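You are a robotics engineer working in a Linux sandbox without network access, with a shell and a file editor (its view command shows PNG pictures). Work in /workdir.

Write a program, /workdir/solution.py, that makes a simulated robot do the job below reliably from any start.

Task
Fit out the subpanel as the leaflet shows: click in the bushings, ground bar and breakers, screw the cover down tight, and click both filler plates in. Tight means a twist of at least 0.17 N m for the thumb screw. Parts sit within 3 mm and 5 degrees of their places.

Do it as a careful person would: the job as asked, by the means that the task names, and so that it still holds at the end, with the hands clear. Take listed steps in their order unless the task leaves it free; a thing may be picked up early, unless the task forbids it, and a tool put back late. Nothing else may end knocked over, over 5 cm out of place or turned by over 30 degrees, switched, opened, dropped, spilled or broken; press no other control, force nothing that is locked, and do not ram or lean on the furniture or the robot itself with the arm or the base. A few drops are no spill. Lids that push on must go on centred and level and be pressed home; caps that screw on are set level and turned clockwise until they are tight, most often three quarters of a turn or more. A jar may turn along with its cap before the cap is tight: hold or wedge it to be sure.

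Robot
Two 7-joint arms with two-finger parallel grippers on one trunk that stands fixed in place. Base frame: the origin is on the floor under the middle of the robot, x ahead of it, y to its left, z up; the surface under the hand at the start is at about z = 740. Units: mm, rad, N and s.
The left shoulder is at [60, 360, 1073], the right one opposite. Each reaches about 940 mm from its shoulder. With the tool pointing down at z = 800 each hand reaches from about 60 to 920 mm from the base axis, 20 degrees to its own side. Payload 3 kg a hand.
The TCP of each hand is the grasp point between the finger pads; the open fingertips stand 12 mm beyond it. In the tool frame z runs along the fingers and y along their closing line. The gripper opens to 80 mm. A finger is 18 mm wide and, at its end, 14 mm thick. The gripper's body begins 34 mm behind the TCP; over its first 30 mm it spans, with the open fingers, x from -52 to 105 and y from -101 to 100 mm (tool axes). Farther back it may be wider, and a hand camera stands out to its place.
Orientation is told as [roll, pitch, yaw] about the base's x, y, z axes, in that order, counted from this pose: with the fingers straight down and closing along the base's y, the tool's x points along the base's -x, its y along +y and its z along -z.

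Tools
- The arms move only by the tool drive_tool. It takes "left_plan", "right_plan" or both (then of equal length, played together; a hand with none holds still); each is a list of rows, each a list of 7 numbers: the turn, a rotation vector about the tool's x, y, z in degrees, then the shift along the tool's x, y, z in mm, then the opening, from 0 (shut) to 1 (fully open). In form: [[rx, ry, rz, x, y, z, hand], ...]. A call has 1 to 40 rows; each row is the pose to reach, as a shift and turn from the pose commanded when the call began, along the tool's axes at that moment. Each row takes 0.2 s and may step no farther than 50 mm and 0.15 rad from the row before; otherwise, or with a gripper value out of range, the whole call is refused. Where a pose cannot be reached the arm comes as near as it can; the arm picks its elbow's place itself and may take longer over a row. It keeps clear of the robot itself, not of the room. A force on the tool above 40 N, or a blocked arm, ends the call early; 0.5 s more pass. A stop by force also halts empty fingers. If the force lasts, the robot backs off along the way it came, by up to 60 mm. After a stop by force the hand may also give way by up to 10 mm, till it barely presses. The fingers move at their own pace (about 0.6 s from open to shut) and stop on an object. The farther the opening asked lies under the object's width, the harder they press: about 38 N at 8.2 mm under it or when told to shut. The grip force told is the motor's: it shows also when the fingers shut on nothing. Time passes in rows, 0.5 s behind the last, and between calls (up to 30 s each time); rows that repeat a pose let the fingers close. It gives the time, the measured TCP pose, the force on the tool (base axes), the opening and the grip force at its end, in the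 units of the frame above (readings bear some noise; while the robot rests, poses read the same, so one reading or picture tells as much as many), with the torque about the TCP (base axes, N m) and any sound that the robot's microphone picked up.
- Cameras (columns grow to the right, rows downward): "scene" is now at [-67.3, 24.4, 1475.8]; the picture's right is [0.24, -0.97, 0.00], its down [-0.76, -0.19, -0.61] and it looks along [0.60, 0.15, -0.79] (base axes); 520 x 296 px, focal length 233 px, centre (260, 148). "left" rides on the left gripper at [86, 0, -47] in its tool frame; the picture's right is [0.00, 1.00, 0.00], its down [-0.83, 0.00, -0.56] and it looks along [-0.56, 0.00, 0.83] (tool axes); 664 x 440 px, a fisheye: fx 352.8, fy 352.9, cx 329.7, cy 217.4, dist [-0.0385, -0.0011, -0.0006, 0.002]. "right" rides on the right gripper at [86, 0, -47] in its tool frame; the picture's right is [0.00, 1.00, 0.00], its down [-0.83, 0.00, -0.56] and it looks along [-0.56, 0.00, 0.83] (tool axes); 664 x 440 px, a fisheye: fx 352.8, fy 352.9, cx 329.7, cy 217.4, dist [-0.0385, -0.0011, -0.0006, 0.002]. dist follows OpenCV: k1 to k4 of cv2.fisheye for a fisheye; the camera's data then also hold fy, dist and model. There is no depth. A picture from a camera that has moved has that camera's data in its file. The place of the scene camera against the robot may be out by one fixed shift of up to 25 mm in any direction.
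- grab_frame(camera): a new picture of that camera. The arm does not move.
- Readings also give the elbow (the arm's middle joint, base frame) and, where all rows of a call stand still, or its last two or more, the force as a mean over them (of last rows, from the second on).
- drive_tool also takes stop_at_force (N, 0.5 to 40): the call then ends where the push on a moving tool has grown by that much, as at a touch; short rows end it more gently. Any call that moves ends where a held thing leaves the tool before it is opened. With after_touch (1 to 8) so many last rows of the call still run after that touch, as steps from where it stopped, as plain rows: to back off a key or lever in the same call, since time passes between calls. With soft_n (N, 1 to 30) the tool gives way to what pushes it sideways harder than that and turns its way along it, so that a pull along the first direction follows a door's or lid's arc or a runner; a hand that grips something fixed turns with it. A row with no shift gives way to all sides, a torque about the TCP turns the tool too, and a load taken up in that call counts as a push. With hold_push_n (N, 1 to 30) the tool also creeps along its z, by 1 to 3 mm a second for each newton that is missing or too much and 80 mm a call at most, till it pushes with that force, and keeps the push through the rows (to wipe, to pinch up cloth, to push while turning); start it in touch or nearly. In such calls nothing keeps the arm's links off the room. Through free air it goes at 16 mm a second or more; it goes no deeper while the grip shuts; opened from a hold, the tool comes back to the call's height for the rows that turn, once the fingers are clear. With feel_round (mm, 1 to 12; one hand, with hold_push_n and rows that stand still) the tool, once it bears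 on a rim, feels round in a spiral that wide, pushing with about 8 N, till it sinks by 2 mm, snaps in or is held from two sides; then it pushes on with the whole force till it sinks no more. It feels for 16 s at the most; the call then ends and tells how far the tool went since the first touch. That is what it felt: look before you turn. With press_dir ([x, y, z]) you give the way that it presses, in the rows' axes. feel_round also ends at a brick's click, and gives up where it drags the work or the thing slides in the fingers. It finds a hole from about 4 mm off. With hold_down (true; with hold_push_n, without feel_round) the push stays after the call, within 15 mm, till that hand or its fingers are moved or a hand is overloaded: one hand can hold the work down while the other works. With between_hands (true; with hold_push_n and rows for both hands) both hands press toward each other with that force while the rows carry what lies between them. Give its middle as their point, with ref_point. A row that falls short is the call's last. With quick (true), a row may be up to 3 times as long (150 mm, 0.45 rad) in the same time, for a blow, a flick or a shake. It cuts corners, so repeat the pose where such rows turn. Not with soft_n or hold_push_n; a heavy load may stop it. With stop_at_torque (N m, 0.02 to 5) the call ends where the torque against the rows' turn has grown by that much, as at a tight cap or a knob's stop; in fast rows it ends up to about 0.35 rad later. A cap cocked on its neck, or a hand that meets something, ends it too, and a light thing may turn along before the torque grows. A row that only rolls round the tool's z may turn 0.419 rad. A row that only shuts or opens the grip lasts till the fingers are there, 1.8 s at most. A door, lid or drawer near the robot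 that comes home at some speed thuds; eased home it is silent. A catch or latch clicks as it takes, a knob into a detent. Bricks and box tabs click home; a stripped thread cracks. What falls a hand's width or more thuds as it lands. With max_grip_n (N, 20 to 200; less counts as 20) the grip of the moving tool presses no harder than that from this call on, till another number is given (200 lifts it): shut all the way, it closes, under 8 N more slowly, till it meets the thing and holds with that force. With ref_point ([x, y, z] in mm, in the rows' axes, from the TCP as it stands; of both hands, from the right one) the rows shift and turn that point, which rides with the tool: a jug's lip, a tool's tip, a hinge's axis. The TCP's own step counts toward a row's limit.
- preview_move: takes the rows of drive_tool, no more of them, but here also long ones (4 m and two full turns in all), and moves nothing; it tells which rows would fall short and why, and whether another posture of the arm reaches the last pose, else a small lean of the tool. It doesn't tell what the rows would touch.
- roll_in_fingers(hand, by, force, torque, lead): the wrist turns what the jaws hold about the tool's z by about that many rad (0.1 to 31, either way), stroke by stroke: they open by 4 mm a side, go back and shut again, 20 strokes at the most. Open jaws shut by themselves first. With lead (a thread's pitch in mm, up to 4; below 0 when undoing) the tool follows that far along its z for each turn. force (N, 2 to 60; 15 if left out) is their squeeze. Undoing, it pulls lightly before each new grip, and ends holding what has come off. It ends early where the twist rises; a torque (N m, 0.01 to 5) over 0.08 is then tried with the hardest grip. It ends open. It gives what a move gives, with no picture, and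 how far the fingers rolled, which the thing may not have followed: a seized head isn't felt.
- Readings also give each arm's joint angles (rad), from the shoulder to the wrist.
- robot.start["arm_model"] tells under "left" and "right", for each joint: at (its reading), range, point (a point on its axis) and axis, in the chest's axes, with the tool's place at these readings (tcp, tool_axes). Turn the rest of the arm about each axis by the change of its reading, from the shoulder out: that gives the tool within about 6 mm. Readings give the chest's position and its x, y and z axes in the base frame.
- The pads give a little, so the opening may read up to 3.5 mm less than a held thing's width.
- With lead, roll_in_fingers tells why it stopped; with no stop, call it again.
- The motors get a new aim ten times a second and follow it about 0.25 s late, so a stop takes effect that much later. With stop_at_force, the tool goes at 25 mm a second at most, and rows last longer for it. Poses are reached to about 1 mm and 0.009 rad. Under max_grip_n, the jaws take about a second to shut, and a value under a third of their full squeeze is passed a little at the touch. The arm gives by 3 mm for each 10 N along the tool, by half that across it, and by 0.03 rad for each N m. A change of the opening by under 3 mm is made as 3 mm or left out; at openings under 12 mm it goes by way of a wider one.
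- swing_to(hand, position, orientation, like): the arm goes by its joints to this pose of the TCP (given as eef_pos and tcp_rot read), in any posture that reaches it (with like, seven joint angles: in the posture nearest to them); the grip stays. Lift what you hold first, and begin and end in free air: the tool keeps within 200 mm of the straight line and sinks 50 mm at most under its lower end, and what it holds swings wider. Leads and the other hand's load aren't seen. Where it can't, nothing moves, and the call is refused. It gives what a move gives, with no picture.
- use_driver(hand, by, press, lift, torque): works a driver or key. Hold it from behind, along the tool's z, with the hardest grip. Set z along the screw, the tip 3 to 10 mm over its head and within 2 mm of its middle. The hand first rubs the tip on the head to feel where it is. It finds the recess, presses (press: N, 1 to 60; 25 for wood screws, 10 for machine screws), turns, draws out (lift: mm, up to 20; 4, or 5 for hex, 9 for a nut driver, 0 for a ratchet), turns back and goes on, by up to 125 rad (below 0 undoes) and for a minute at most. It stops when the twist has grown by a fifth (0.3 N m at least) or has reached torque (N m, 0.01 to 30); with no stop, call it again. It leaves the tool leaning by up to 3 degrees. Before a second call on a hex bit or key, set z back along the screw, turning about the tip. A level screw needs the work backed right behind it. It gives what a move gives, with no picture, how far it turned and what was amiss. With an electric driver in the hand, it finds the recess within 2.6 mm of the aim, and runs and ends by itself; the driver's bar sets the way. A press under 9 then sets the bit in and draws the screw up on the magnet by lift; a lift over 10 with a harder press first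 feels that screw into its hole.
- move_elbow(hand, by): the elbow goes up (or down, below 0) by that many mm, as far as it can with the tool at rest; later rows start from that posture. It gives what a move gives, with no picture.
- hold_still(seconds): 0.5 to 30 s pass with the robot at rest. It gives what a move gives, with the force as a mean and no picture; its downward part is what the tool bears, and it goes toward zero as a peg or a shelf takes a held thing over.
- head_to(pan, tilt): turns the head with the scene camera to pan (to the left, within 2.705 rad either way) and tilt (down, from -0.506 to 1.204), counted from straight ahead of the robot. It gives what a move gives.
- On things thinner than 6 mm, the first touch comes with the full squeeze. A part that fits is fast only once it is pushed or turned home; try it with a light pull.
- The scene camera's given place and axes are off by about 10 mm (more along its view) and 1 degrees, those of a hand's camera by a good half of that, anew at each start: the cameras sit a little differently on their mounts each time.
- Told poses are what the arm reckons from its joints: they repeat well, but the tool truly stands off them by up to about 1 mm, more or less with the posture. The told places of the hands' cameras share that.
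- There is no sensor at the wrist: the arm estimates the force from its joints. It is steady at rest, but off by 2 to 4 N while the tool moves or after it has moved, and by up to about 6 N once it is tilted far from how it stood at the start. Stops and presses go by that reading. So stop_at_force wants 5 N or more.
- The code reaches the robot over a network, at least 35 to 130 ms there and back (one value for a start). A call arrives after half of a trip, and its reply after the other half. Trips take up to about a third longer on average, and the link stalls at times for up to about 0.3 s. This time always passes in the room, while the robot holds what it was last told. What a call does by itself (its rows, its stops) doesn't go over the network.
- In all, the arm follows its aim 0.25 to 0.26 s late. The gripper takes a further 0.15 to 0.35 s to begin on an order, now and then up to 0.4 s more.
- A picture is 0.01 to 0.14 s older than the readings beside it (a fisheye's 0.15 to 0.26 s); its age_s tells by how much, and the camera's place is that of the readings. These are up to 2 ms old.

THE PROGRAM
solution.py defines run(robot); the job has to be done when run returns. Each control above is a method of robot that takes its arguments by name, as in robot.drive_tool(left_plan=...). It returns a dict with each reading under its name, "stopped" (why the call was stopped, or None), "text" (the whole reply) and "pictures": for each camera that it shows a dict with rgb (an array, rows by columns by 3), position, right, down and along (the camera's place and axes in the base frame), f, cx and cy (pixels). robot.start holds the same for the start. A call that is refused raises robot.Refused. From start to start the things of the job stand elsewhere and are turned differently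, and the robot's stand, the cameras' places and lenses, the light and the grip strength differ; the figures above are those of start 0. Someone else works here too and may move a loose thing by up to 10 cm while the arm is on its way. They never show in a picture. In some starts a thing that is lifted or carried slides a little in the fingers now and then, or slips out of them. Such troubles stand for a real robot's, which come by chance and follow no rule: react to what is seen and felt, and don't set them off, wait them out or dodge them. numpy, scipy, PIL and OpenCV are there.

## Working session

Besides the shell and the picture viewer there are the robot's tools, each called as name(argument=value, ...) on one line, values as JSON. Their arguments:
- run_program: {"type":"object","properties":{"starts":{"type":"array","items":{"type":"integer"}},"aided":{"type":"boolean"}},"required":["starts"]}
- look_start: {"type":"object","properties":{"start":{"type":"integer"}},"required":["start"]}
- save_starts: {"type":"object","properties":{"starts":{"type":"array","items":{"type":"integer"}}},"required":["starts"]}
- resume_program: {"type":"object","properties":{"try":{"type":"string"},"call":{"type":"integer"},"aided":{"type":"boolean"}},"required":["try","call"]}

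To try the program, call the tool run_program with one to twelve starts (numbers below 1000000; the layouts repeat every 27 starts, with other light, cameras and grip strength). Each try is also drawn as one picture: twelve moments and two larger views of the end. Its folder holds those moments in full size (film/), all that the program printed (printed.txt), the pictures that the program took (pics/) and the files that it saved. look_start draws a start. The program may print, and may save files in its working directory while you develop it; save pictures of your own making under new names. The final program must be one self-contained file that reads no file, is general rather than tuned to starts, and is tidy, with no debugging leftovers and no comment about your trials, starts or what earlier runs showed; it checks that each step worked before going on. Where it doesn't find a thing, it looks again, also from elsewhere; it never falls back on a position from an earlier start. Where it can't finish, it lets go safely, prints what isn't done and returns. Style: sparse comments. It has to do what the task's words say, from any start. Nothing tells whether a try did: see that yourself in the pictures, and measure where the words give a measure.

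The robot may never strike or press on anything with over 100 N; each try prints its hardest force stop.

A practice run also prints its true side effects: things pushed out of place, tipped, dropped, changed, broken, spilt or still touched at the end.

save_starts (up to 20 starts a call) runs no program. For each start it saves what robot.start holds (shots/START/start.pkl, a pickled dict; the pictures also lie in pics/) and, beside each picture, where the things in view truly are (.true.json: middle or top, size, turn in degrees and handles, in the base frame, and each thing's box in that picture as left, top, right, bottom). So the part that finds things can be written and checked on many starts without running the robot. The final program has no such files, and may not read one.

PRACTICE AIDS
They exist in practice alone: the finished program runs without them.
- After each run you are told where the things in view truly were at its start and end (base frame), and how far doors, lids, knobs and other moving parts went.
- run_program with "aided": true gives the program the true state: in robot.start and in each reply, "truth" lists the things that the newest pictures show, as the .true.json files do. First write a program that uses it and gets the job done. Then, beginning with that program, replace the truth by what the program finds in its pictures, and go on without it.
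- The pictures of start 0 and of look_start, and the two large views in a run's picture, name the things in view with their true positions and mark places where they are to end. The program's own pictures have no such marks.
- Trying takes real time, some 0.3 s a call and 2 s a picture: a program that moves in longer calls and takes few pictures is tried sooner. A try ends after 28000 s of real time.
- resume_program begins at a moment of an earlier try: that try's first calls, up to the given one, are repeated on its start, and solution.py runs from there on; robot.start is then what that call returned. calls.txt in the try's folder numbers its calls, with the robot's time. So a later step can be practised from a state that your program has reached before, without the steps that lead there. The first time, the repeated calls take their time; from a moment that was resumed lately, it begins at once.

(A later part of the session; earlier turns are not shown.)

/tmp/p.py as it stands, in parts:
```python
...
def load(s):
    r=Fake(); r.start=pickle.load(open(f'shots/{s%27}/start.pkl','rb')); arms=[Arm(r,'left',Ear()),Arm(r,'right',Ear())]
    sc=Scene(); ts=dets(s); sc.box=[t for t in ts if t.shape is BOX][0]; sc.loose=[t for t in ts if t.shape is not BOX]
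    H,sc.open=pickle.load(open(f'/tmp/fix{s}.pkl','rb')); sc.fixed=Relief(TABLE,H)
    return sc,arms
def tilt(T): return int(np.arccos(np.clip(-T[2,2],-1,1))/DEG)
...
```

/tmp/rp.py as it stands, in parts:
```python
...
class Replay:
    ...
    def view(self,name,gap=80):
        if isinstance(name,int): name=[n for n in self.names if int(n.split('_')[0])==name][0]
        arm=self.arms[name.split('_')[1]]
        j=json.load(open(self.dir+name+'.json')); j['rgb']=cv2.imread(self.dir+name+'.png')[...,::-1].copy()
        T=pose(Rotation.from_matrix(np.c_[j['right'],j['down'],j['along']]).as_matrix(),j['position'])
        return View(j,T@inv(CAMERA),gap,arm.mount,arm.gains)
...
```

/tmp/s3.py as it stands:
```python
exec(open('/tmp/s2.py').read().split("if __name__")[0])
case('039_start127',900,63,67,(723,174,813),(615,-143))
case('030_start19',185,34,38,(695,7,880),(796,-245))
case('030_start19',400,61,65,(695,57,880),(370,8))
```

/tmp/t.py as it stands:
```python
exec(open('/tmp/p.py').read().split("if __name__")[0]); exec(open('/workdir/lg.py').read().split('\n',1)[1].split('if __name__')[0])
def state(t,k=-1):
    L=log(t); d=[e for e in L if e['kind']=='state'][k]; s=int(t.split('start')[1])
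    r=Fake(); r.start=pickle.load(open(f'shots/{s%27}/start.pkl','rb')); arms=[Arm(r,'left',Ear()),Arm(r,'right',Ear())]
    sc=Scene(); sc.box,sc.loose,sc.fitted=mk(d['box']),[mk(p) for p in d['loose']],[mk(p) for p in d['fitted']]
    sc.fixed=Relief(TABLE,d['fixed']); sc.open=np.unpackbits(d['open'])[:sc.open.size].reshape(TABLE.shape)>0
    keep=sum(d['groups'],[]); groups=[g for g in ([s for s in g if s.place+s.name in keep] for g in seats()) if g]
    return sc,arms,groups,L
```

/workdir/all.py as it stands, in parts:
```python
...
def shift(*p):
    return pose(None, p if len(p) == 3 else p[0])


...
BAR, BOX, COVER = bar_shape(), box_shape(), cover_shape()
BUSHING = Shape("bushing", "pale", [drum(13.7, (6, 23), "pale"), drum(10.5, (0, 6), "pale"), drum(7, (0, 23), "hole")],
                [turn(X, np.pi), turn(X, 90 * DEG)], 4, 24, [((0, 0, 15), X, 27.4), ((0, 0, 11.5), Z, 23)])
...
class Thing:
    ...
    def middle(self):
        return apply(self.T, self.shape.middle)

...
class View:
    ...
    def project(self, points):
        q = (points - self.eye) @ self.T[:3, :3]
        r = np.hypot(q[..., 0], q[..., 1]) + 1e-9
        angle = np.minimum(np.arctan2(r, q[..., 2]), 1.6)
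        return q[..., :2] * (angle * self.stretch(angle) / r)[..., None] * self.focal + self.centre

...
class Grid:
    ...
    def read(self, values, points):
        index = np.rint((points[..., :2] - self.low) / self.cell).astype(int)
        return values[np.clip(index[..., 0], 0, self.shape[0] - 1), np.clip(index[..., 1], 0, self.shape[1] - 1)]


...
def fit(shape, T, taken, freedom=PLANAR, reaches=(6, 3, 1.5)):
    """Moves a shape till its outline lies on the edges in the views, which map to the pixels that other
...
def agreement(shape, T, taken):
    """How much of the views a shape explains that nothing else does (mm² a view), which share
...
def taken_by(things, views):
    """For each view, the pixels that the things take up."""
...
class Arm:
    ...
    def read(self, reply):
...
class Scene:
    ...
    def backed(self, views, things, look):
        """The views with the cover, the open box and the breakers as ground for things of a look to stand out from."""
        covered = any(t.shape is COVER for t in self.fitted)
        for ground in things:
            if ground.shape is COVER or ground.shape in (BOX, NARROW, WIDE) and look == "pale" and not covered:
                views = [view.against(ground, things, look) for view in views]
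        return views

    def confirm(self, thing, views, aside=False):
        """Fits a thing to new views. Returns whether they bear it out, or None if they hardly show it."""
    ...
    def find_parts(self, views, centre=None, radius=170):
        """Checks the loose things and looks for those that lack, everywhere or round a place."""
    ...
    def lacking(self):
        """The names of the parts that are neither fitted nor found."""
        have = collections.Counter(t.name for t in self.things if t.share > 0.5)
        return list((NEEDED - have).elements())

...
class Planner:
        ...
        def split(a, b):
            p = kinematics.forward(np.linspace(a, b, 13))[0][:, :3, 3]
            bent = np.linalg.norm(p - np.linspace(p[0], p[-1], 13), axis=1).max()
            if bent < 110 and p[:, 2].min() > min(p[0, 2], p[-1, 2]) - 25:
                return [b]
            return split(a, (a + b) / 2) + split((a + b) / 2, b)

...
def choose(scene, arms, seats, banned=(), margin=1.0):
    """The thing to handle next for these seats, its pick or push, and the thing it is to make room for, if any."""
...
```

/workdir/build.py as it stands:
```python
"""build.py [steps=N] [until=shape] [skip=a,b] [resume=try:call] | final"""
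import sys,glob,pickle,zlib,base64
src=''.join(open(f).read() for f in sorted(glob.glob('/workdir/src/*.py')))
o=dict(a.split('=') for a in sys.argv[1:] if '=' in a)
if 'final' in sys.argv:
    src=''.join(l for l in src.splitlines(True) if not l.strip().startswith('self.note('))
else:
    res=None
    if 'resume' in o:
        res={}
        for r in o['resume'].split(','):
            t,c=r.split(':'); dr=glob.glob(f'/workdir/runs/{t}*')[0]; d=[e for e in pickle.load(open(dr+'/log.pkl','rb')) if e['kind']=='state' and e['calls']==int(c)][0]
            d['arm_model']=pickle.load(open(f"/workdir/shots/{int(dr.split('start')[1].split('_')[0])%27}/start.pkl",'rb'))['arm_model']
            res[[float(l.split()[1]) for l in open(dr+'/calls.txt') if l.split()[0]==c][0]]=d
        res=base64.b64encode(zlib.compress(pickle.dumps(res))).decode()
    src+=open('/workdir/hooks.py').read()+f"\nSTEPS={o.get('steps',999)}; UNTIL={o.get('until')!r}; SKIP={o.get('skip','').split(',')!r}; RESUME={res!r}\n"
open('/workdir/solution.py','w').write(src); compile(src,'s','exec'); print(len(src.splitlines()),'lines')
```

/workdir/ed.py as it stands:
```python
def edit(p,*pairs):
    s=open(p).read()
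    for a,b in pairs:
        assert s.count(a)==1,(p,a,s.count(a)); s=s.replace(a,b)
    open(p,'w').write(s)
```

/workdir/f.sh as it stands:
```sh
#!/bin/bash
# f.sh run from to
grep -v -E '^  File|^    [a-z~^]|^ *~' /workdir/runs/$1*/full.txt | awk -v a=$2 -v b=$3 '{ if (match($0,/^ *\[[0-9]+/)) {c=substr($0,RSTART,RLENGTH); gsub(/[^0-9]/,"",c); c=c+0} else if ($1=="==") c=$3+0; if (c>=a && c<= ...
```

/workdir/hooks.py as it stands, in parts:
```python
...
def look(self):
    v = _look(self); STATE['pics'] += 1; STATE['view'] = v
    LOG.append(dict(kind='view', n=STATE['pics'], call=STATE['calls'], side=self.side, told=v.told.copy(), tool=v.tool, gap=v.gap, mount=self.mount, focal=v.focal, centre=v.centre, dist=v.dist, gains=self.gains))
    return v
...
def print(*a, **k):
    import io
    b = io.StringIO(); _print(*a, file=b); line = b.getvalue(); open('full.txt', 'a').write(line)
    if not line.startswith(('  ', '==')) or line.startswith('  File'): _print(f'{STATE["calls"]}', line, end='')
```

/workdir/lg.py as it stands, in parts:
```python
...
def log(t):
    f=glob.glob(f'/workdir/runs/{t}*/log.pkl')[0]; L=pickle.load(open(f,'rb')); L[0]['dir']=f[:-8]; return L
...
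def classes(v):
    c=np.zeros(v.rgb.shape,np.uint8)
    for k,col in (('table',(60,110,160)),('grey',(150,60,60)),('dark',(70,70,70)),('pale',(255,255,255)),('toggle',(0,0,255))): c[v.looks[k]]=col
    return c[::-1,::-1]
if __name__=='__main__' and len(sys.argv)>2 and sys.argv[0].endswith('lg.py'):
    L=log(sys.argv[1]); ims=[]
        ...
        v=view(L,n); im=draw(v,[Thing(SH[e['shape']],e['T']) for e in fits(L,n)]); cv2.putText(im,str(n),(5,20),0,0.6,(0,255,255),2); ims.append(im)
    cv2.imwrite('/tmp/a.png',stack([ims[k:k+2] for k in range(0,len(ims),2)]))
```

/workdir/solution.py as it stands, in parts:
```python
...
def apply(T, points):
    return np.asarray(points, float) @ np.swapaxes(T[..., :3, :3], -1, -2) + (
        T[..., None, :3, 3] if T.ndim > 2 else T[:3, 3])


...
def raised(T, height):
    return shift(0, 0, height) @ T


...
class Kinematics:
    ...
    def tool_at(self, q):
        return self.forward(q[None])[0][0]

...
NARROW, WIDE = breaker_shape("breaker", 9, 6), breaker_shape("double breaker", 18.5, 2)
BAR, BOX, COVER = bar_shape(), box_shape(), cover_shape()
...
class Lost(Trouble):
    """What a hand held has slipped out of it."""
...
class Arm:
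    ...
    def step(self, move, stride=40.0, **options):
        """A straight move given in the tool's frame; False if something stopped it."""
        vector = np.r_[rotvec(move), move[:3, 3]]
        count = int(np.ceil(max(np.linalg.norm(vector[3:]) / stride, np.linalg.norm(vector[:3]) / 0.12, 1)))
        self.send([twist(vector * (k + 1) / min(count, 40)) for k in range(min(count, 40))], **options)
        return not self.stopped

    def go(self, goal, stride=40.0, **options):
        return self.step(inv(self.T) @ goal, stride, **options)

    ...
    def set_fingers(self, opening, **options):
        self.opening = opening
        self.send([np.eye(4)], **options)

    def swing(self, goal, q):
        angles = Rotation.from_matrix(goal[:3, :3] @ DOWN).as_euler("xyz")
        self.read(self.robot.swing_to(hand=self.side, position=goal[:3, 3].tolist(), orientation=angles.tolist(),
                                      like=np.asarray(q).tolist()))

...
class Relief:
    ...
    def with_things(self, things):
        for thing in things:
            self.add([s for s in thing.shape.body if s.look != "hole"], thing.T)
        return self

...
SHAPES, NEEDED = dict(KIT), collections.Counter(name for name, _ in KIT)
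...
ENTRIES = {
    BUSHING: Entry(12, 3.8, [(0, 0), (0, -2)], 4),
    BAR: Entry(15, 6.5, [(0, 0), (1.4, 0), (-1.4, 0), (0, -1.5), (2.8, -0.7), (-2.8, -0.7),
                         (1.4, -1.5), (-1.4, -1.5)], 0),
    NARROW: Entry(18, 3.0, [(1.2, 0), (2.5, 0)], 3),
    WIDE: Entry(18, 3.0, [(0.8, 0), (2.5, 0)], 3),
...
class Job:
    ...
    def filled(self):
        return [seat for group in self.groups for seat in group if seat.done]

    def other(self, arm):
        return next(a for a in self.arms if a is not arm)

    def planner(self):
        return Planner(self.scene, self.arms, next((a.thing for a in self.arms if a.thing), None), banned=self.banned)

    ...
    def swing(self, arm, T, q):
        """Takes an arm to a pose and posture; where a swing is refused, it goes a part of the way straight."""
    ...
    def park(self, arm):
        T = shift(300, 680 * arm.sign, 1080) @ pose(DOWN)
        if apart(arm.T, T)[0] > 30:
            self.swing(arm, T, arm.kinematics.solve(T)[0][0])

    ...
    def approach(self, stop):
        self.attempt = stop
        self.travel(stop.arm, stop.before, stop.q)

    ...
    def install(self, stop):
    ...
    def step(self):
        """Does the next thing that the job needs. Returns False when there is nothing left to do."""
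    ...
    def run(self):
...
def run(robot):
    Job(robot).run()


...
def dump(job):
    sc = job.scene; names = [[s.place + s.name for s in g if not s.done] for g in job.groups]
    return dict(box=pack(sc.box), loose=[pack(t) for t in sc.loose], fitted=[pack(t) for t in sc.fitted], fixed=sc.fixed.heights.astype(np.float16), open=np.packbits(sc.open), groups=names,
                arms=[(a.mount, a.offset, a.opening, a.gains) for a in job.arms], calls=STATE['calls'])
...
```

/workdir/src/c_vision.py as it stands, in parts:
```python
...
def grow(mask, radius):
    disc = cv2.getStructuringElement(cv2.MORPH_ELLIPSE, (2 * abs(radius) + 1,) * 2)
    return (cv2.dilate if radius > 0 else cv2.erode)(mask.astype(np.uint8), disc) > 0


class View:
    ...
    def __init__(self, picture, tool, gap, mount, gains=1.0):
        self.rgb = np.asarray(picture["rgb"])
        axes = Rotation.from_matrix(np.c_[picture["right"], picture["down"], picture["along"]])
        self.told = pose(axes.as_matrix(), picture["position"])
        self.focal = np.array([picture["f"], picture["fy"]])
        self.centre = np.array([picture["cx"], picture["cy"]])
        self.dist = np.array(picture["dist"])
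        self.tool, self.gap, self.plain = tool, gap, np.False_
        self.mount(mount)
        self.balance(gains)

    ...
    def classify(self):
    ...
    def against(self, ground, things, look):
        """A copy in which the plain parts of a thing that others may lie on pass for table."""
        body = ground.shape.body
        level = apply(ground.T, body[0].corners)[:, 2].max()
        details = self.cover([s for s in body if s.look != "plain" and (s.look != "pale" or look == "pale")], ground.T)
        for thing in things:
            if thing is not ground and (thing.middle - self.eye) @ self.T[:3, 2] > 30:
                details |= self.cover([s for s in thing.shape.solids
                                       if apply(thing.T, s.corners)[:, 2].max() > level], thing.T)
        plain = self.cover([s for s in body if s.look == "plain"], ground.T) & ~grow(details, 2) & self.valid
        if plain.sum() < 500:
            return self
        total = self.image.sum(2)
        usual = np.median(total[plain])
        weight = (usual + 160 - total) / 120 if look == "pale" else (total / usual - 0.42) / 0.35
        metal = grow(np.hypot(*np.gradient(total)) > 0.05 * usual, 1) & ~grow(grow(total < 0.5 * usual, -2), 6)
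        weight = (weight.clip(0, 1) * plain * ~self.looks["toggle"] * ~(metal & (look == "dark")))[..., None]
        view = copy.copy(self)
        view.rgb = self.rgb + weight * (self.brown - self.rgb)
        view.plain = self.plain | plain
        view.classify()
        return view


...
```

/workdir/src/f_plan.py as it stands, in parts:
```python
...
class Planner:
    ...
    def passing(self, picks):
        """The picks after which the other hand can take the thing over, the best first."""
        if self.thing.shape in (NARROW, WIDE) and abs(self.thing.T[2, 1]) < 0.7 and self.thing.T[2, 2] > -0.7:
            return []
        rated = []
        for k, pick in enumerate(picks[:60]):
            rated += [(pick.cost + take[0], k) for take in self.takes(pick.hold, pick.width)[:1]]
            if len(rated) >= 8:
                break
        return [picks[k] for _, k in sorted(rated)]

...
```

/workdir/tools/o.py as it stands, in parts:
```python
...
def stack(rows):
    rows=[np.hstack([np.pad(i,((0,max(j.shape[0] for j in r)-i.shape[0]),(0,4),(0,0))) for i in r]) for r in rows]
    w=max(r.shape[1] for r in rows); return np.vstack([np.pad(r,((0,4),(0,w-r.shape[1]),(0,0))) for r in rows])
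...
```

```bash
cd /workdir && export OMP_NUM_THREADS=1 && sed -i 's/for k, pick in enumerate(picks\[:60\]):/for k, pick in enumerate(picks[:120]):/' src/f_plan.py && cat > /tmp/b1.py <<'E'
exec(open('/tmp/t.py').read())
def before(run,call,drop=None):
    L=log(run); ks=[k for k,e in enumerate([e for e in L if e['kind']=='state']) if e['calls']<call]
    sc,arms,groups,L=state(run,ks[-1])
    if drop is not None: sc.loose.remove(min(sc.loose,key=lambda t:np.linalg.norm(t.middle[:2]-drop)))
    return sc,arms,groups,L
def patch(v,im,p,half=60,size=260):
    c=v.project(np.array(p,float)); r=half/np.linalg.norm(v.eye-p)*v.focal[0]; s=size/2/r
    return cv2.warpAffine(np.ascontiguousarray(im),np.array([[s,0,size/2-s*c[0]],[0,s,size/2-s*c[1]]]),(size,size),flags=cv2.INTER_CUBIC)
if __name__=='__main__':
    sc,arms,groups,L=before('046_start160',250,(370,70)); vs=[view(L,n) for n in range(38,43)]; p=(656,32,762)
    b=sc.backed(vs,sc.things,'pale')
    cv2.imwrite('/tmp/a.png',stack([[patch(v,(255*(v.rgb/255)**.6).astype(np.uint8)[...,::-1],p) for v in vs],[patch(v,v.rgb.astype(np.uint8)[...,::-1],p) for v in b],[patch(v,classes(v)[::-1,::-1],p) for v in b]]))
    taken=taken_by(sc.things,b); T=shift(656,32,750.5); T,share=fit(BUSHING,T,taken,reaches=(4,2.5,1.5)); print(T[:3,3],share,agreement(BUSHING,T,taken))
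E
python /tmp/b1.py
```

```text
[655.32  32.23 750.5 ] 0.6963470319634704 (np.float64(201.12968416626796), np.float64(0.7528009628919903), np.float64(0.16339499156961063))
```

View /tmp/a.png

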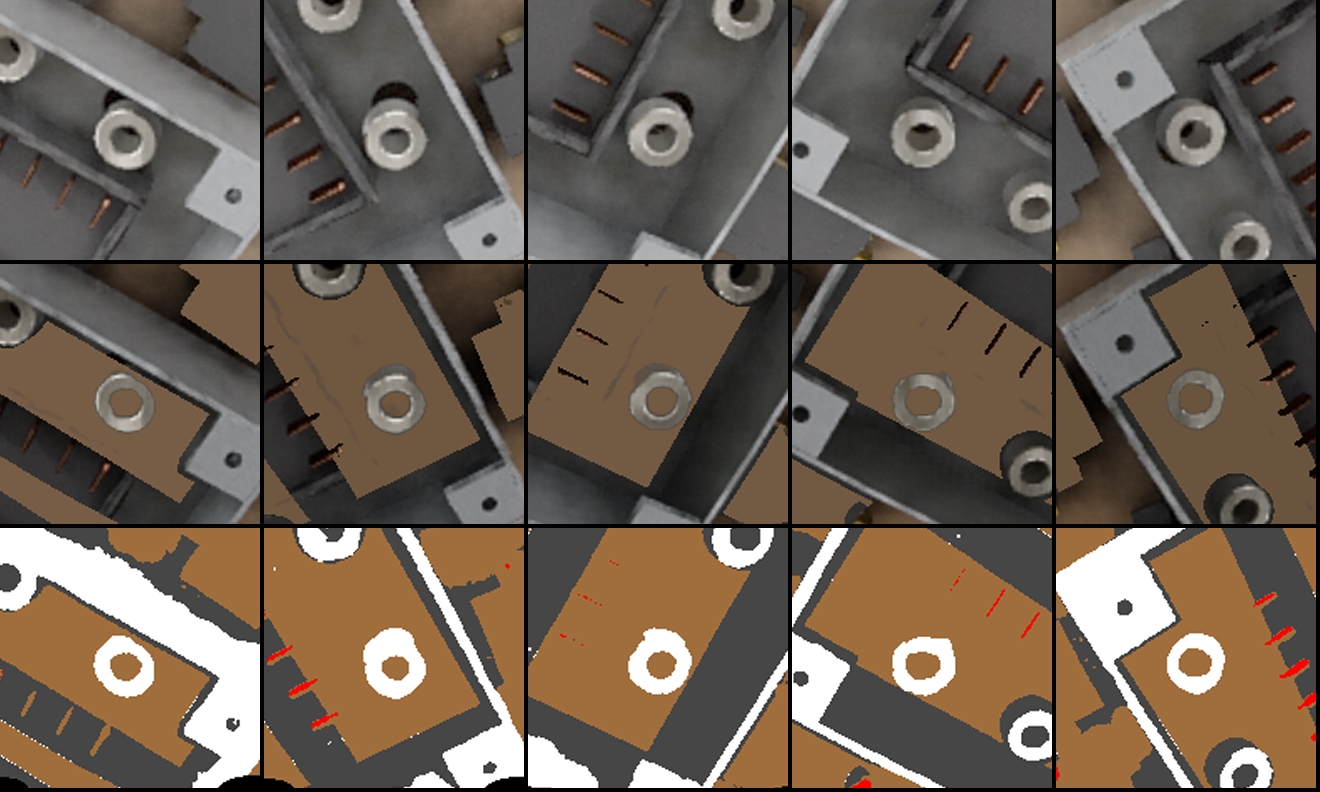

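```bash
cd /workdir && export OMP_NUM_THREADS=1 && python - <<'E'
from ed import edit
edit('src/c_vision.py',
("""        view.plain = self.plain | plain
        view.classify()
        return view
""","""        view.plain, view.shaded = self.plain | plain, self.shaded | plain & (ground.shape is BOX)
        view.classify()
        if view.shaded.any():
            # Down in the box only the top of a part is lit; its sides are as dark as the floor.
            view.looks["bare"] &= ~(view.shaded & grow(view.looks["pale"] & view.shaded, 8))
        return view
"""),
("self.tool, self.gap, self.plain = tool, gap, np.False_","self.tool, self.gap, self.plain, self.shaded = tool, gap, np.False_, np.False_"))
edit('hooks.py',("dist=v.dist, gains=self.gains))","dist=v.dist, gains=self.gains, truth=STATE['truth']))"))
E
cat > /tmp/b2.py <<'E'
exec(open('/tmp/b1.py').read().split("if __name__")[0])
for a in (38,65,70,189):
    sc,arms,groups,L=before('046_start160',250,(370,70)); vs=[view(L,n) for n in range(a,a+5)]; old=list(sc.loose)
    sc.find_parts(vs,np.array([660,40,789.])); print(a,sc.lacking(),[(t.name,t.T[:3,2].round(2),t.middle.round(1),round(t.share,2)) for t in sc.loose if t not in old])
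    for t in [t for t in sc.loose if t not in old]:
        r=choose(sc,arms,groups[0]); print(r and (r[1].T.round(1)[:3,3],tilt(r[1].T)), sc.confirm(t,[view(L,221)]),t.middle,t.share)
E
python /tmp/b2.py; python /tmp/s3.py; python - <<'E'
import pickle
for s in range(27):
    st=pickle.load(open(f'/workdir/shots/{s}/start.pkl','rb')); print(s,st['left_eef_pos'],end='; ')
E
```

```text
38 ['bushing'] [('bushing', array([ 0.75, -0.06, -0.65]), array([656.4,  32.2, 768.8]), np.float64(0.5))]
None True [658.49  31.51 768.84] 0.670391061452514
65 [] [('bushing', array([0., 0., 1.]), array([655.3,  31.8, 762. ]), np.float64(0.69))]
None True [656.19  31.86 762.  ] 0.7187500000000001
70 ['bushing'] []
189 [] [('bushing', array([ 0.69,  0.36, -0.62]), array([656.9,  33. , 770.1]), np.float64(0.56))]
None True [657.94  32.73 770.11] 0.5279503105590062
039_start127 [] [('thumb screw', array([-0.88,  0.44,  0.17]), array([729. , 171. , 822.5]), np.float64(0.75))]
030_start19 [] [('thumb screw', array([-0., -0.,  1.]), array([695.8,   6.8, 826. ]), np.float64(0.7))]
030_start19 [] [('filler plate', array([ 0., -0.,  1.]), array([695.9,  59.9, 821.8]), np.float64(0.89))]
0 [457.7, 352.3, 1004.5]; 1 [406.8, 56.7, 1080.4]; 2 [512.4, 98.5, 1074.1]; 3 [618.5, 116.5, 1095.0]; 4 [480.6, 63.9, 1030.9]; 5 [677.9, 137.9, 1061.4]; 6 [607.6, 251.6, 1024.9]; 7 [506.9, 146.4, 1070.9]; 8 [522.9, 218.4, 1057.9]; 9 [592.8, 133.4, 1079.1]; 10 [552.7, 127.4, 1032.2]; 11 [580.3, 210.1, 1077.8]; 12 [405.2, 66.4, 1081.0]; 13 [559.4, 274.3, 1038.4]; 14 [607.0, 157.1, 1070.4]; 15 [573.1, 138.1, 1077.8]; 16 [406.4, 55.4, 1053.3]; 17 [623.9, 226.3, 1017.5]; 18 [674.6, 117.2, 1039.4]; 19 [554.3, 123.8, 1046.3]; 20 [608.0, 165.9, 1061.6]; 21 [493.8, 203.9, 1107.7]; 22 [575.5, 99.6, 1060.1]; 23 [582.7, 156.3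, 1058.1]; 24 [538.2, 203.8, 1050.0]; 25 [583.5, 220.0, 1097.3]; 26 [645.1, 132.0, 1088.8]; 
```

```bash
cd /workdir && cat > exps/stress.py <<'E'

CHANCE = {'bushing': 0.65, 'ground bar': 0.6, 'double breaker': 0.25, 'breaker': 0.22, 'cover': 0.5, 'thumb screw': 0.55, 'filler plate': 0.6}
def main(job):
    rnd = np.random.default_rng(int(job.robot.start['left_eef_pos'][0] * 10) + SEED); install, search, step = Job.install, Job.search, Job.step
    count = collections.Counter(); last = {}
    def dropping(self, stop):
        arm, thing = stop.arm, stop.arm.thing; key = (thing.name, len(self.filled()))
        if count[key] >= 2 or rnd.random() > CHANCE[thing.shape.name] * (0.6 if count[key] else 1): return install(self, stop)
        count[key] += 1; kind = rnd.choice(['descent', 'hover', 'way'], p=WEIGHTS)
        if kind == 'way':
            way = self.planner().way(arm, stop.q)
            if way is None: return install(self, stop)
            self.park(self.other(arm))
            qs = np.vstack([np.linspace(a, b, int(np.abs(b - a).max() / 0.02) + 2) for a, b in itertools.pairwise([arm.q, *way])]); q = qs[rnd.integers(len(qs))]
            self.swing(arm, arm.kinematics.tool_at(q), q)
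        else:
            self.approach(stop); axes = self.scene.box.T[:3, :2]
            if kind == 'hover':
                a = rnd.uniform(0, 7); arm.go(shift(*(rnd.uniform(10, 45) * np.array([np.cos(a), np.sin(a), 0]))) @ arm.T, 25)
            else:
                arm.go(raised(shift(axes @ (3 * (thing.shape in (NARROW, WIDE)), 0)) @ stop.T, rnd.uniform(ENTRIES[thing.shape].free + 4, 100)), 20)
        print('DROP', kind, thing.name, apply(arm.T @ arm.hold, thing.shape.middle).round(), 'pics', STATE['pics'])
        LOG.append(dict(kind='drop', n=STATE['pics'], name=thing.name, shape=thing.shape.name, how=kind, place=arm.T[:3, 3].copy(), **dump(self)))
        arm.thing = None; arm.set_fingers(stop.width + 7); arm.read(self.robot.hold_still(seconds=0.6)); arm.set_fingers(0); arm.thing = thing
        last.update(call=STATE['calls'], steps=0, filled=len(self.filled()))
        raise Lost(arm)
    def stepping(self):
        if last and len(self.filled()) > last['filled']: last.clear()
        if last:
            last['steps'] += 1
            if last['steps'] > 12 or self.searches > 0 and self.scene.lacking():
                group = next(g for g in self.groups if not all(s.done for s in g)); seat = [s for s in group if not s.done][-1]
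                print('GIVE UP', seat.name, seat.place, 'pics', STATE['pics']); group.remove(seat); last.clear(); self.searches = 0; self.unsure = []
                NEEDED[seat.name] -= 1; self.groups = [g for g in self.groups if g]
                if seat.shape is COVER: return False
                alike = [t for t in self.scene.loose if t.name == seat.name]
                if len(alike) + sum(t.name == seat.name for t in self.scene.fitted) > NEEDED[seat.name]:
                    t = min(alike, key=lambda t: np.linalg.norm(t.middle - self.scene.box.middle)); self.scene.loose.remove(t); self.scene.fixed.with_things([t])
        return step(self)
    Job.install, Job.step = dropping, stepping
    job.run()
E
python build.py && cat exps/stress.py >> solution.py && echo "SEED=0; WEIGHTS=[0.4,0.3,0.3]" >> solution.py && python -c "import ast;ast.parse(open('/workdir/solution.py').read())"
```

```text
2735 lines
```

run_program(starts=[161,163,165,167], aided=true)

```text
start 161: the program ran to its end; ended at 1026 s after 613 calls; force stops 0; side effects: none; picture: runs/047_start161/film.png
truly, at the start (base frame, mm): panel cover middle [480.0, 478.0, 759.0], turned -130.0 degrees; cable bushing middle [597.0, -72.0, 751.0], turned 171.0 degrees; cable bushing middle [854.0, -182.0, 751.0], turned -40.0 degrees; cable bushing middle [663.0, -62.0, 751.0], turned -128.0 degrees; cable bushing middle [858.0, -345.0, 751.0], turned -65.0 degrees; ground bar middle [746.0, 287.0, 745.0], turned 11.0 degrees; fifty amp breaker middle [689.0, -206.0, 759.0], turned -166.0 degrees; thirty amp breaker middle [437.0, 47.0, 759.0], turned -26.0 degrees; twenty amp breaker middle [734.0, -360.0, 749.0], turned -157.0 degrees; ground fault breaker middle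 [808.0, 38.0, 749.0], turned -160.0 degrees; fifteen amp breaker middle [761.0, -67.0, 749.0], turned 168.0 degrees; twenty amp breaker middle [607.0, -401.0, 749.0], turned 5.0 degrees; ground fault breaker middle [304.0, -106.0, 749.0], turned -145.0 degrees; fifteen amp breaker middle [479.0, -87.0, 749.0], turned 59.0 degrees; thumb screw middle [613.0, -126.0, 755.0], turned 42.0 degrees; thumb screw middle [800.0, -175.0, 761.0], turned 160.0 degrees
truly, at the end (base frame, mm): panel cover middle [480.0, 478.0, 759.0], turned -130.0 degrees; cable bushing middle [661.0, 220.0, 756.0], turned -100.0 degrees; cable bushing middle [379.0, 189.0, 753.0], turned 146.0 degrees; cable bushing middle [405.0, -199.0, 751.0], turned 91.0 degrees; ground bar middle [746.0, 287.0, 745.0], turned 11.0 degrees; fifty amp breaker middle [689.0, -206.0, 759.0], turned -166.0 degrees; thirty amp breaker middle [437.0, 47.0, 759.0], turned -26.0 degrees; twenty amp breaker middle [734.0, -360.0, 749.0], turned -157.0 degrees; ground fault breaker middle [808.0, 38.0, 749.0], turned -160.0 degrees; fifteen amp breaker middle [761.0, -67.0, 749.0], turned 168.0 degrees; twenty amp breaker middle [607.0, -401.0, 749.0], turned 5.0 degrees; ground fault breaker middle [304.0, -106.0, 749.0], turned -145.0 degrees; fifteen amp breaker middle [479.0, -87.0, 749.0], turned 59.0 degrees; thumb screw middle [613.0, -126.0, 755.0], turned 42.0 degrees; thumb screw middle [800.0, -175.0, 761.0], turned 160.0 degrees; thumb screw middle [487.0, -277.0, 755.0], turned 151.0 degrees
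181 DROP descent bushing [661. 160. 786.] pics 34
184 the bushing slipped out of the left hand
237 DROP way bushing [370. 166. 875.] pics 41
240 the bushing slipped out of the right hand
311 the left hand did not get hold of the bushing
340 the left hand did not get hold of the bushing
369 the left hand did not get hold of the bushing
398 the left hand did not get hold of the bushing
427 the left hand did not get hold of the bushing
456 the left hand did not get hold of the bushing
485 the left hand did not get hold of the bushing
514 the left hand did not get hold of the bushing
543 the left hand did not get hold of the bushing
572 the left hand did not get hold of the bushing
572 GIVE UP bushing hole 3 pics 103
580 the left hand did not get hold of the bushing
609 the left hand did not get hold of the bushing
613 not done: bushing in hole 2
613 not done: ground bar in its clips
613 not done: orange double breaker in slot 1
613 not done: green double breaker in slot 3
613 not done: red breaker in slot 5
613 not done: yellow breaker in slot 6
613 not done: blue breaker in slot 7
613 not done: red breaker in slot 8
613 not done: yellow breaker in slot 9
613 not done: blue breaker in slot 10
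613 not done: cover in the box
613 not done: thumb screw in corner 1
613 not done: thumb screw in corner 2
613 not done: thumb screw in corner 3
613 not done: thumb screw in corner 4
613 not done: filler plate in slot 11
613 not done: filler plate in slot 12
613 END call 613 t 1025.8 wall 774 caught 2 MB 667

start 163: the program ran to its end; ended at 2166 s after 1251 calls; force stops 2, the hardest at 40 N; side effects: none; picture: runs/047_start163/film.png
truly, at the start (base frame, mm): panel cover middle [562.0, 331.0, 759.0], turned -170.0 degrees; cable bushing middle [661.0, -464.0, 751.0], turned -99.0 degrees; cable bushing middle [736.0, -123.0, 751.0], turned 106.0 degrees; cable bushing middle [866.0, -382.0, 751.0], turned -173.0 degrees; cable bushing middle [789.0, -487.0, 751.0], turned 92.0 degrees; ground bar middle [784.0, -59.0, 745.0], turned -96.0 degrees; fifty amp breaker middle [373.0, -351.0, 759.0], turned -78.0 degrees; thirty amp breaker middle [641.0, -373.0, 759.0], turned 87.0 degrees; twenty amp breaker middle [435.0, -211.0, 749.0], turned -54.0 degrees; ground fault breaker middle [715.0, 22.0, 773.0], turned -158.0 degrees; fifteen amp breaker middle [516.0, -359.0, 749.0], turned 58.0 degrees; twenty amp breaker middle [624.0, -296.0, 773.0], turned -79.0 degrees; ground fault breaker middle [535.0, -221.0, 749.0], turned -79.0 degrees; fifteen amp breaker middle [506.0, -548.0, 749.0], turned -92.0 degrees; thumb screw middle [608.0, -509.0, 755.0], turned 2.0 degrees; thumb screw middle [702.0, -255.0, 755.0], turned 139.0 degrees
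truly, at the end (base frame, mm): panel cover middle [562.0, 331.0, 759.0], turned -170.0 degrees; cable bushing middle [425.0, -94.0, 753.0], turned -150.0 degrees; cable bushing middle [674.0, -80.0, 764.0], turned -94.0 degrees; cable bushing middle [661.0, 70.0, 756.0], turned -159.0 degrees; cable bushing middle [661.0, -110.0, 756.0], turned -58.0 degrees; ground bar middle [784.0, -59.0, 745.0], turned -96.0 degrees; fifty amp breaker middle [373.0, -351.0, 759.0], turned -78.0 degrees; thirty amp breaker middle [641.0, -373.0, 759.0], turned 87.0 degrees; twenty amp breaker middle [435.0, -211.0, 749.0], turned -54.0 degrees; ground fault breaker middle [715.0, 22.0, 773.0], turned -158.0 degrees; fifteen amp breaker middle [516.0, -359.0, 749.0], turned 58.0 degrees; twenty amp breaker middle [624.0, -296.0, 773.0], turned -79.0 degrees; ground fault breaker middle [535.0, -221.0, 749.0], turned -79.0 degrees; fifteen amp breaker middle [506.0, -548.0, 749.0], turned -92.0 degrees; thumb screw middle [608.0, -509.0, 755.0], turned 2.0 degrees; thumb screw middle [702.0, -255.0, 755.0], turned 139.0 degrees
110 DROP hover bushing [687. -87. 881.] pics 32
113 the bushing slipped out of the right hand
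266 DROP descent bushing [661. -50. 789.] pics 66
269 the bushing slipped out of the right hand
403 GIVE UP bushing hole 3 pics 106
731 the bushing does not go into hole 2
1012 the right hand met something on its way to the bushing
1033 the bushing is not where it was
1050 no hand can get at a bushing
1069 the bushing is not where it was
1211 the bushing slipped out of the right hand
1243 DROP way bushing [399. -68. 877.] pics 318
1246 the bushing slipped out of the left hand
1251 not done: bushing in hole 2
1251 not done: ground bar in its clips
1251 not done: orange double breaker in slot 1
1251 not done: green double breaker in slot 3
1251 not done: red breaker in slot 5
1251 not done: yellow breaker in slot 6
1251 not done: blue breaker in slot 7
1251 not done: red breaker in slot 8
1251 not done: yellow breaker in slot 9
1251 not done: blue breaker in slot 10
1251 not done: cover in the box
1251 not done: thumb screw in corner 1
1251 not done: thumb screw in corner 2
1251 not done: thumb screw in corner 3
1251 not done: thumb screw in corner 4
1251 not done: filler plate in slot 11
1251 not done: filler plate in slot 12
1251 END call 1251 t 2166.3 wall 1857 caught 2 MB 804

start 165: the program ran to its end; ended at 1623 s after 916 calls; force stops 0; side effects: none; picture: runs/047_start165/film.png
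truly, at the start (base frame, mm): panel cover middle [545.0, 476.0, 759.0], turned -144.0 degrees; cable bushing middle [734.0, -155.0, 751.0], turned -95.0 degrees; cable bushing middle [751.0, -459.0, 751.0], turned 20.0 degrees; cable bushing middle [790.0, -190.0, 751.0], turned 29.0 degrees; cable bushing middle [520.0, -454.0, 751.0], turned -140.0 degrees; ground bar middle [745.0, 141.0, 745.0], turned 161.0 degrees; fifty amp breaker middle [645.0, -437.0, 759.0], turned 99.0 degrees; thirty amp breaker middle [613.0, -150.0, 759.0], turned 112.0 degrees; twenty amp breaker middle [323.0, -123.0, 749.0], turned 53.0 degrees; ground fault breaker middle [758.0, 47.0, 749.0], turned 107.0 degrees; fifteen amp breaker middle [511.0, -229.0, 749.0], turned 176.0 degrees; twenty amp breaker middle [656.0, -334.0, 749.0], turned -15.0 degrees; ground fault breaker middle [426.0, -391.0, 749.0], turned -153.0 degrees; fifteen amp breaker middle [791.0, -368.0, 749.0], turned 174.0 degrees; thumb screw middle [787.0, -100.0, 755.0], turned 125.0 degrees; thumb screw middle [874.0, -368.0, 755.0], turned -85.0 degrees
truly, at the end (base frame, mm): panel cover middle [545.0, 476.0, 759.0], turned -144.0 degrees; cable bushing middle [746.0, -128.0, 753.0], turned -1.0 degrees; cable bushing middle [402.0, 39.0, 751.0], turned -97.0 degrees; cable bushing middle [661.0, 170.0, 756.0], turned 100.0 degrees; cable bushing middle [661.0, 50.0, 756.0], turned -61.0 degrees; ground bar middle [745.0, 141.0, 745.0], turned 161.0 degrees; fifty amp breaker middle [645.0, -437.0, 759.0], turned 99.0 degrees; thirty amp breaker middle [613.0, -150.0, 759.0], turned 112.0 degrees; twenty amp breaker middle [323.0, -123.0, 749.0], turned 53.0 degrees; ground fault breaker middle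 [758.0, 47.0, 749.0], turned 107.0 degrees; fifteen amp breaker middle [511.0, -229.0, 749.0], turned 176.0 degrees; twenty amp breaker middle [656.0, -334.0, 749.0], turned -15.0 degrees; ground fault breaker middle [426.0, -391.0, 749.0], turned -153.0 degrees; fifteen amp breaker middle [791.0, -368.0, 749.0], turned 174.0 degrees; thumb screw middle [787.0, -100.0, 755.0], turned 125.0 degrees; thumb screw middle [874.0, -368.0, 755.0], turned -85.0 degrees
111 DROP descent bushing [662. 110. 812.] pics 32
114 the bushing slipped out of the right hand
217 the bushing slipped out of the right hand
218 GIVE UP bushing hole 4 pics 60
231 DROP descent bushing [662.  50. 804.] pics 61
234 the bushing slipped out of the right hand
284 the bushing does not go into hole 3
341 the bushing does not go into hole 2
400 the bushing does not go into hole 3
457 the bushing does not go into hole 2
570 the right hand did not get hold of the bushing
601 the right hand did not get hold of the bushing
632 the right hand did not get hold of the bushing
660 the left hand did not get hold of the bushing
685 the left hand did not get hold of the bushing
710 the left hand did not get hold of the bushing
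738 the right hand did not get hold of the bushing
769 the right hand did not get hold of the bushing
800 the right hand did not get hold of the bushing
828 the left hand did not get hold of the bushing
853 the left hand did not get hold of the bushing
881 the right hand did not get hold of the bushing
912 the right hand did not get hold of the bushing
916 not done: bushing in hole 2
916 not done: bushing in hole 3
916 not done: ground bar in its clips
916 not done: orange double breaker in slot 1
916 not done: green double breaker in slot 3
916 not done: red breaker in slot 5
916 not done: yellow breaker in slot 6
916 not done: blue breaker in slot 7
916 not done: red breaker in slot 8
916 not done: yellow breaker in slot 9
916 not done: blue breaker in slot 10
916 not done: cover in the box
916 not done: thumb screw in corner 1
916 not done: thumb screw in corner 2
916 not done: thumb screw in corner 3
916 not done: thumb screw in corner 4
916 not done: filler plate in slot 11
916 not done: filler plate in slot 12
916 END call 916 t 1622.5 wall 1388 caught 2 MB 770

start 167: the program ran to its end; ended at 3643 s after 1746 calls; force stops 0; side effects: none; picture: runs/047_start167/film.png
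truly, at the start (base frame, mm): panel cover middle [549.0, 450.0, 759.0], turned 22.0 degrees; cable bushing middle [732.0, 6.0, 751.0], turned -123.0 degrees; cable bushing middle [778.0, -186.0, 751.0], turned 67.0 degrees; cable bushing middle [532.0, -396.0, 751.0], turned -176.0 degrees; cable bushing middle [850.0, -246.0, 751.0], turned 30.0 degrees; ground bar middle [748.0, -71.0, 745.0], turned 156.0 degrees; fifty amp breaker middle [742.0, -296.0, 759.0], turned 103.0 degrees; thirty amp breaker middle [404.0, -121.0, 759.0], turned 121.0 degrees; twenty amp breaker middle [419.0, -415.0, 749.0], turned -175.0 degrees; ground fault breaker middle [682.0, -146.0, 773.0], turned -97.0 degrees; fifteen amp breaker middle [521.0, -193.0, 749.0], turned 96.0 degrees; twenty amp breaker middle [634.0, -338.0, 749.0], turned -84.0 degrees; ground fault breaker middle [407.0, -248.0, 749.0], turned 132.0 degrees; fifteen amp breaker middle [626.0, -450.0, 749.0], turned -170.0 degrees; thumb screw middle [741.0, -399.0, 755.0], turned -1.0 degrees; thumb screw middle [895.0, -149.0, 755.0], turned 79.0 degrees
truly, at the end (base frame, mm): panel cover middle [590.0, 80.0, 820.0], turned -90.0 degrees; cable bushing middle [661.0, -10.0, 756.0], turned 158.0 degrees; fifty amp breaker middle [590.0, 175.0, 800.0], turned -90.0 degrees; thirty amp breaker middle [590.0, 137.0, 799.0], turned -90.0 degrees; twenty amp breaker middle [590.0, 51.0, 799.0], turned -90.0 degrees; ground fault breaker middle [590.0, 89.0, 799.0], turned -90.0 degrees; fifteen amp breaker middle [590.0, 14.0, 799.0], turned -90.0 degrees; twenty amp breaker middle [590.0, 108.0, 799.0], turned -90.0 degrees; ground fault breaker middle [590.0, 33.0, 799.0], turned -90.0 degrees; fifteen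 amp breaker middle [590.0, 71.0, 799.0], turned -90.0 degrees; thumb screw middle [507.0, -63.0, 813.0], turned -42.0 degrees; thumb screw middle [673.0, -63.0, 813.0], turned -37.0 degrees; thumb screw middle [673.0, 223.0, 813.0], turned -139.0 degrees; thumb screw middle [507.0, 223.0, 813.0], turned 179.0 degrees; filler plate middle [590.0, -25.0, 816.0], turned 90.0 degrees; filler plate middle [590.0, -6.0, 816.0], turned 90.0 degrees
108 the bushing slipped out of the right hand
226 the bushing slipped out of the right hand
418 the ground bar slipped out of the right hand
490 DROP descent ground bar [516.  80. 845.] pics 74
493 the ground bar slipped out of the right hand
514 no hand can get at a ground bar
529 no hand can get at a ground bar
614 GIVE UP ground bar its clips pics 111
646 DROP descent orange double breaker [591. 173. 828.] pics 113
649 the orange double breaker slipped out of the right hand
756 GIVE UP orange double breaker slot 1 pics 145
917 the blue breaker slipped out of the right hand
1061 the red breaker slipped out of the left hand
1185 the blue breaker slipped out of the right hand
1531 DROP way filler plate [ 703. -279.  919.] pics 192
1534 the filler plate slipped out of the right hand
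1583 the filler plate slipped out of the right hand
1692 DROP way filler plate [384.  79. 909.] pics 208
1695 the filler plate slipped out of the right hand
1746 END call 1746 t 3643.1 wall 2668 caught 13 MB 800
```

```bash
cd /workdir; ./f.sh 047_start161 160 345 150; echo; ./f.sh 047_start165 100 300 130 | grep -v "look \['b"; ./f.sh 047_start165 440 690 130
```

```text
   [162|33] touch 1.3 [89.7 71.7 40.8]
      [163] drive_tool heard: snap 
   [163|33] press (12, True) [90.  71.1 40. ]
== call 166 t=296 wall=311 bushing
  pick bushing left [663. -61. 770.] tilt 0 w 27.4 
   [173|34] pick 0.8 [ 0.7 -0.2  0. ] [ 0.  0. -0.] truth-est [-1.  -0.4 -0.5] tilt 0
   [179|34] carry 1 [662.2 161.5 898.7] [  -0.3 -179.7   -0.2]
DROP descent bushing [661. 160. 786.] pics 34
the bushing slipped out of the left hand
   [202|39] look [] [660.8 160.5 804.2] [0. 0. 0.]
== call 202 t=352 wall=354 bushing
  pick bushing right [ 854. -181.  757.] tilt 7 w 27.4 
   [209|40] pick 0.8 [-0.1 -0.4  0. ] [0.  0.  0.1] truth-est [-0.4 -0.4 -0.5] tilt 0
  put_down  right [370. 160. 757.] tilt 7 w 27.4 
   [219|40] carry 1 [370.6 160.8 882.6] [152.9  87.9  -9.8]
   [223|40] down -0.3 [0.5 0.1 0.2] [-0.2  0.2  0.3]
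== call 226 t=405 wall=389 bushing
  pick bushing right [370. 160. 770.] tilt 0 w 27.4 
   [230|41] pick 0.94 [0.1 1.3 0. ] [ 0. -0.  0.] truth-est [ 0.3 -0.1 -0.5] tilt 0
   [236|41] carry 1 [371.4 166.6 893. ] [-162.8  -76.4   -0.1]
DROP way bushing [370. 166. 875.] pics 41
      [238] drive_tool heard: thud 
the bushing slipped out of the right hand
   [261|46] look [] [370.9 166.4 893.1] [0. 0. 0.]
== call 261 t=450 wall=427 bushing
  pick bushing right [660. 160. 769.] tilt 22 w 27.4 
   [268|47] pick 0.77 [ 0.  -0.8  0. ] [ 0.  -0.   0.4] truth-est [ 0.8 -0.2 -5. ] tilt 0
  pass_over  left [493.  84. 983.] tilt 95 w 27.4 
   [275|47] carry 1 [491.4  65.8 985.6] [-93.9  69.6  26.5]
  put_down  left [ 400. -200.  763.] tilt 0 w 27.4 
   [292|47] carry 1 [ 401.5 -200.4  887.8] [-178.4   23.     0.2]
   [296|47] down -1.92 [-0.3 -0.1  1.9] [-0.  -0.1 -0.3]
== call 299 t=530 wall=485 bushing
  pick bushing left [ 400. -200.  770.] tilt 0 w 27.4 
   [303|48] pick 0.86 [-3.3 -3.5  0. ] [ 0.  -0.  -0.4]
== call 303 t=536 wall=489 bushing
  pick bushing left [ 404. -198.  770.] tilt 0 w 27.4 
   [307|49] pick 0.86 [-0.1 -0.5  0. ] [-0.   0.   0.1]
   [310|49] miss 20.0 [ 0.2  0.1 -0.4] [-0.  -0.   0.4]
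the left hand did not get hold of the bushing
   [330|54] look [] [ 404.1 -197.5  751.5] [0. 0. 0.]
== call 330 t=572 wall=515 bushing
  pick bushing left [ 403. -200.  770.] tilt 0 w 27.4 
   [336|55] pick 0.83 [1.8 1.6 0. ] [ 0.  -0.  -0.2] truth-est [ 1.9  0.7 -0.5] tilt 180
   [339|55] miss 20.0 [ 0.1 -0.2  0.3] [ 0.  -0.   0.1]
the left hand did not get hold of the bushing

   [102|32] pick 1.0 [-0.1  0.7  0. ] [0.  0.  0.5] truth-est [-0.6  0.1 -0.5] tilt 0
   [109|32] carry 1 [661.4 109.3 898. ] [  0. 180.   0.]
DROP descent bushing [662. 110. 812.] pics 32
the bushing slipped out of the right hand
   [205|59] look [] [699.5 140.  740. ] [0. 0. 0.]
== call 205 t=354 wall=376 bushing
  pick bushing right [ 735. -156.  770.] tilt 0 w 27.4 
   [212|60] pick 0.97 [-0.6  0.2  0. ] [0. 0. 0.] truth-est [-0.1  1.  -0.5] tilt 0
      [217] drive_tool heard: thud 
      [217] drive_tool stopped in row 5 (right hand): the held thing left the tool 
the bushing slipped out of the right hand
GIVE UP bushing hole 4 pics 60
== call 218 t=380 wall=390 bushing
  pick bushing right [ 521. -455.  770.] tilt 0 w 27.4 
   [222|61] pick 0.97 [0.  0.7 0. ] [0.  0.  0.1] truth-est [-0.7  0.7 -0.5] tilt 0
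   [229|61] carry 1 [662.5  50.4 899. ] [  -0.2 -179.9   -0. ]
DROP descent bushing [662.  50. 804.] pics 61
the bushing slipped out of the right hand
   [255|66] look [] [662.3  49.7 822.1] [0. 0. 0.]
== call 255 t=436 wall=439 bushing
  pick bushing right [ 791. -191.  770.] tilt 0 w 27.4 
   [262|67] pick 1.0 [-0.5  0.4  0. ] [0.  0.  0.5] truth-est [-0.5  0.6 -0.5] tilt 0
  install  right [662.  50. 774.] tilt 0 w 27.4 hole 3
   [268|67] carry 1 [662.7  49.5 898.7] [  0.1 179.7  -0. ]
      [272] drive_tool heard: snap 
   [277|67] feel 22.0 [ 0.2  0.2 22. ] [0. 0. 0.]
   [283|67] feel 22.0 [-0.8 -2.1 22. ] [0. 0. 0.]
the bushing does not go into hole 3
  put_down  right [740. -30. 770.] tilt 0 w 27.4 
   [287|67] carry 1 [740.  -28.3 895.8] [ -0.2 179.5   0.2]
   [291|67] down -0.71 [-0.1 -0.1  0.7] [ 0.1 -0.2  0. ]
   [446|85] feel 23.51 [-0.2 -0.3 23.5] [0. 0. 0.]
   [447|85] round 23.21 [-0.7  0.2 23.2] [0. 0. 0.]
   [448|85] round 23.01 [ 0.1  0.8 23. ] [0. 0. 0.]
   [454|85] feel 22.91 [-0.8 -2.4 22.9] [0. 0. 0.]
   [455|85] round 23.01 [-1.4 -2.  23. ] [0. 0. 0.]
   [456|85] round 22.71 [ 0.4 -1.9 22.7] [0. 0. 0.]
the bushing does not go into hole 2
  put_down  right [758. -32. 770.] tilt 0 w 27.4 
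   [460|85] carry 1 [758.9 -31.9 894.8] [179.9  -0.3  -0. ]
   [464|85] down 1.28 [-0.1 -0.4 -1.3] [ 0.3 -0.2  0. ]
   [484|90] look [] [758.1 -32.2 770.3] [0. 0. 0.]
== call 484 t=968 wall=991 bushing
  pick bushing left [757. -32. 770.] tilt 0 w 27.4 
   [491|91] pick 1.0 [-0.   0.4  0. ] [ 0.   0.  -0.1] truth-est [-0.3  0.9 -0.5] tilt 0
  install  left [662. 170. 775.] tilt 0 w 27.4 hole 1
   [498|91] carry 1 [660.1 169.8 899.7] [ -0.4 179.6   0. ]
   [506|91] feel 5.9 [0.8 0.4 5.9] [0. 0. 0.]
      [507] drive_tool stopped in row 2 (left hand): it sank and bears again, or is held from two sides 
   [507|91] round -0.2 [-0.6 -0.6 -0.2] [0. 0. 0.]
   [515|91] touch 1.0 [-90.4  70.7  40.5]
   [516|91] press (12, False) [-90.3  70.9  40.6]
      [517] drive_tool heard: snap 
   [517|91] press (20, True) [-90.4  70.7  39.2]
== call 520 t=1037 wall=1037 bushing
  pick bushing right [657. 108. 770.] tilt 22 w 27.4 
   [527|92] pick 0.79 [ 0.2 -0.1  0. ] [-0.  -0.  -0.1] truth-est [-0.3  1.1 -5. ] tilt 0
  pass_over  left [481.  76. 996.] tilt 103 w 27.4 
   [534|92] carry 1 [ 477.1   59.3 1005.8] [-98.5  71.4  16.7]
  put_down  left [400.  40. 764.] tilt 0 w 27.4 
   [552|92] carry 1 [399.6  39.3 887.8] [ 46.7 173.6  -0.1]
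   [556|92] down -2.5 [-0.3 -0.1  2.5] [0. 0. 0.]
== call 559 t=1107 wall=1100 bushing
  pick bushing right [400.  40. 770.] tilt 0 w 27.4 
   [566|93] pick 0.92 [-0.7  0.   0. ] [-0.  -0.   0.2]
   [569|93] miss 20.0 [-0.2 -0.1 -0.2] [-0.2  0.   0.3]
the right hand did not get hold of the bushing
   [590|98] look [] [400.   40.  751.5] [0. 0. 0.]
== call 590 t=1153 wall=1129 bushing
  pick bushing right [401.  39. 770.] tilt 0 w 27.4 
   [597|99] pick 0.89 [-1.9 -1.2  0. ] [ 0.   0.  -0.1]
   [600|99] miss 20.0 [-0.3 -0.1 -0.5] [-0.3 -0.  -0. ]
the right hand did not get hold of the bushing
   [621|104] look [] [401.4  39.3 751.5] [0. 0. 0.]
== call 621 t=1198 wall=1154 bushing
  pick bushing right [401.  39. 770.] tilt 0 w 27.4 
   [628|105] pick 1.0 [-0.9 -2.4  0. ] [ 0.   0.  -0.3]
   [631|105] miss 20.0 [ 0.3 -0.   0.5] [-0.1 -0.  -0.2]
the right hand did not get hold of the bushing
   [652|110] look [] [401.2  39.3 751.5] [0. 0. 0.]
== call 652 t=1244 wall=1180 bushing
  pick bushing left [401.  39. 770.] tilt 0 w 27.4 
   [656|111] pick 0.86 [-1.3 -2.1  0. ] [ 0.   0.  -0.2] truth-est [ 1.8  1.1 -0.5] tilt 180
   [659|111] miss 20.0 [ 0.6 -0.1  0.4] [-0.   0.  -0.1]
the left hand did not get hold of the bushing
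   [677|116] look [] [401.3  39.  751.5] [0. 0. 0.]
== call 677 t=1276 wall=1199 bushing
  pick bushing left [402.  39. 770.] tilt 0 w 27.4 
   [681|117] pick 0.86 [-2.3 -0.8  0. ] [-0. -0.  0.] truth-est [ 1.7 -0.1 -0.5] tilt 180
   [684|117] miss 20.0 [0.6 0.1 0.2] [ 0.2  0.2 -0. ]
the left hand did not get hold of the bushing
```

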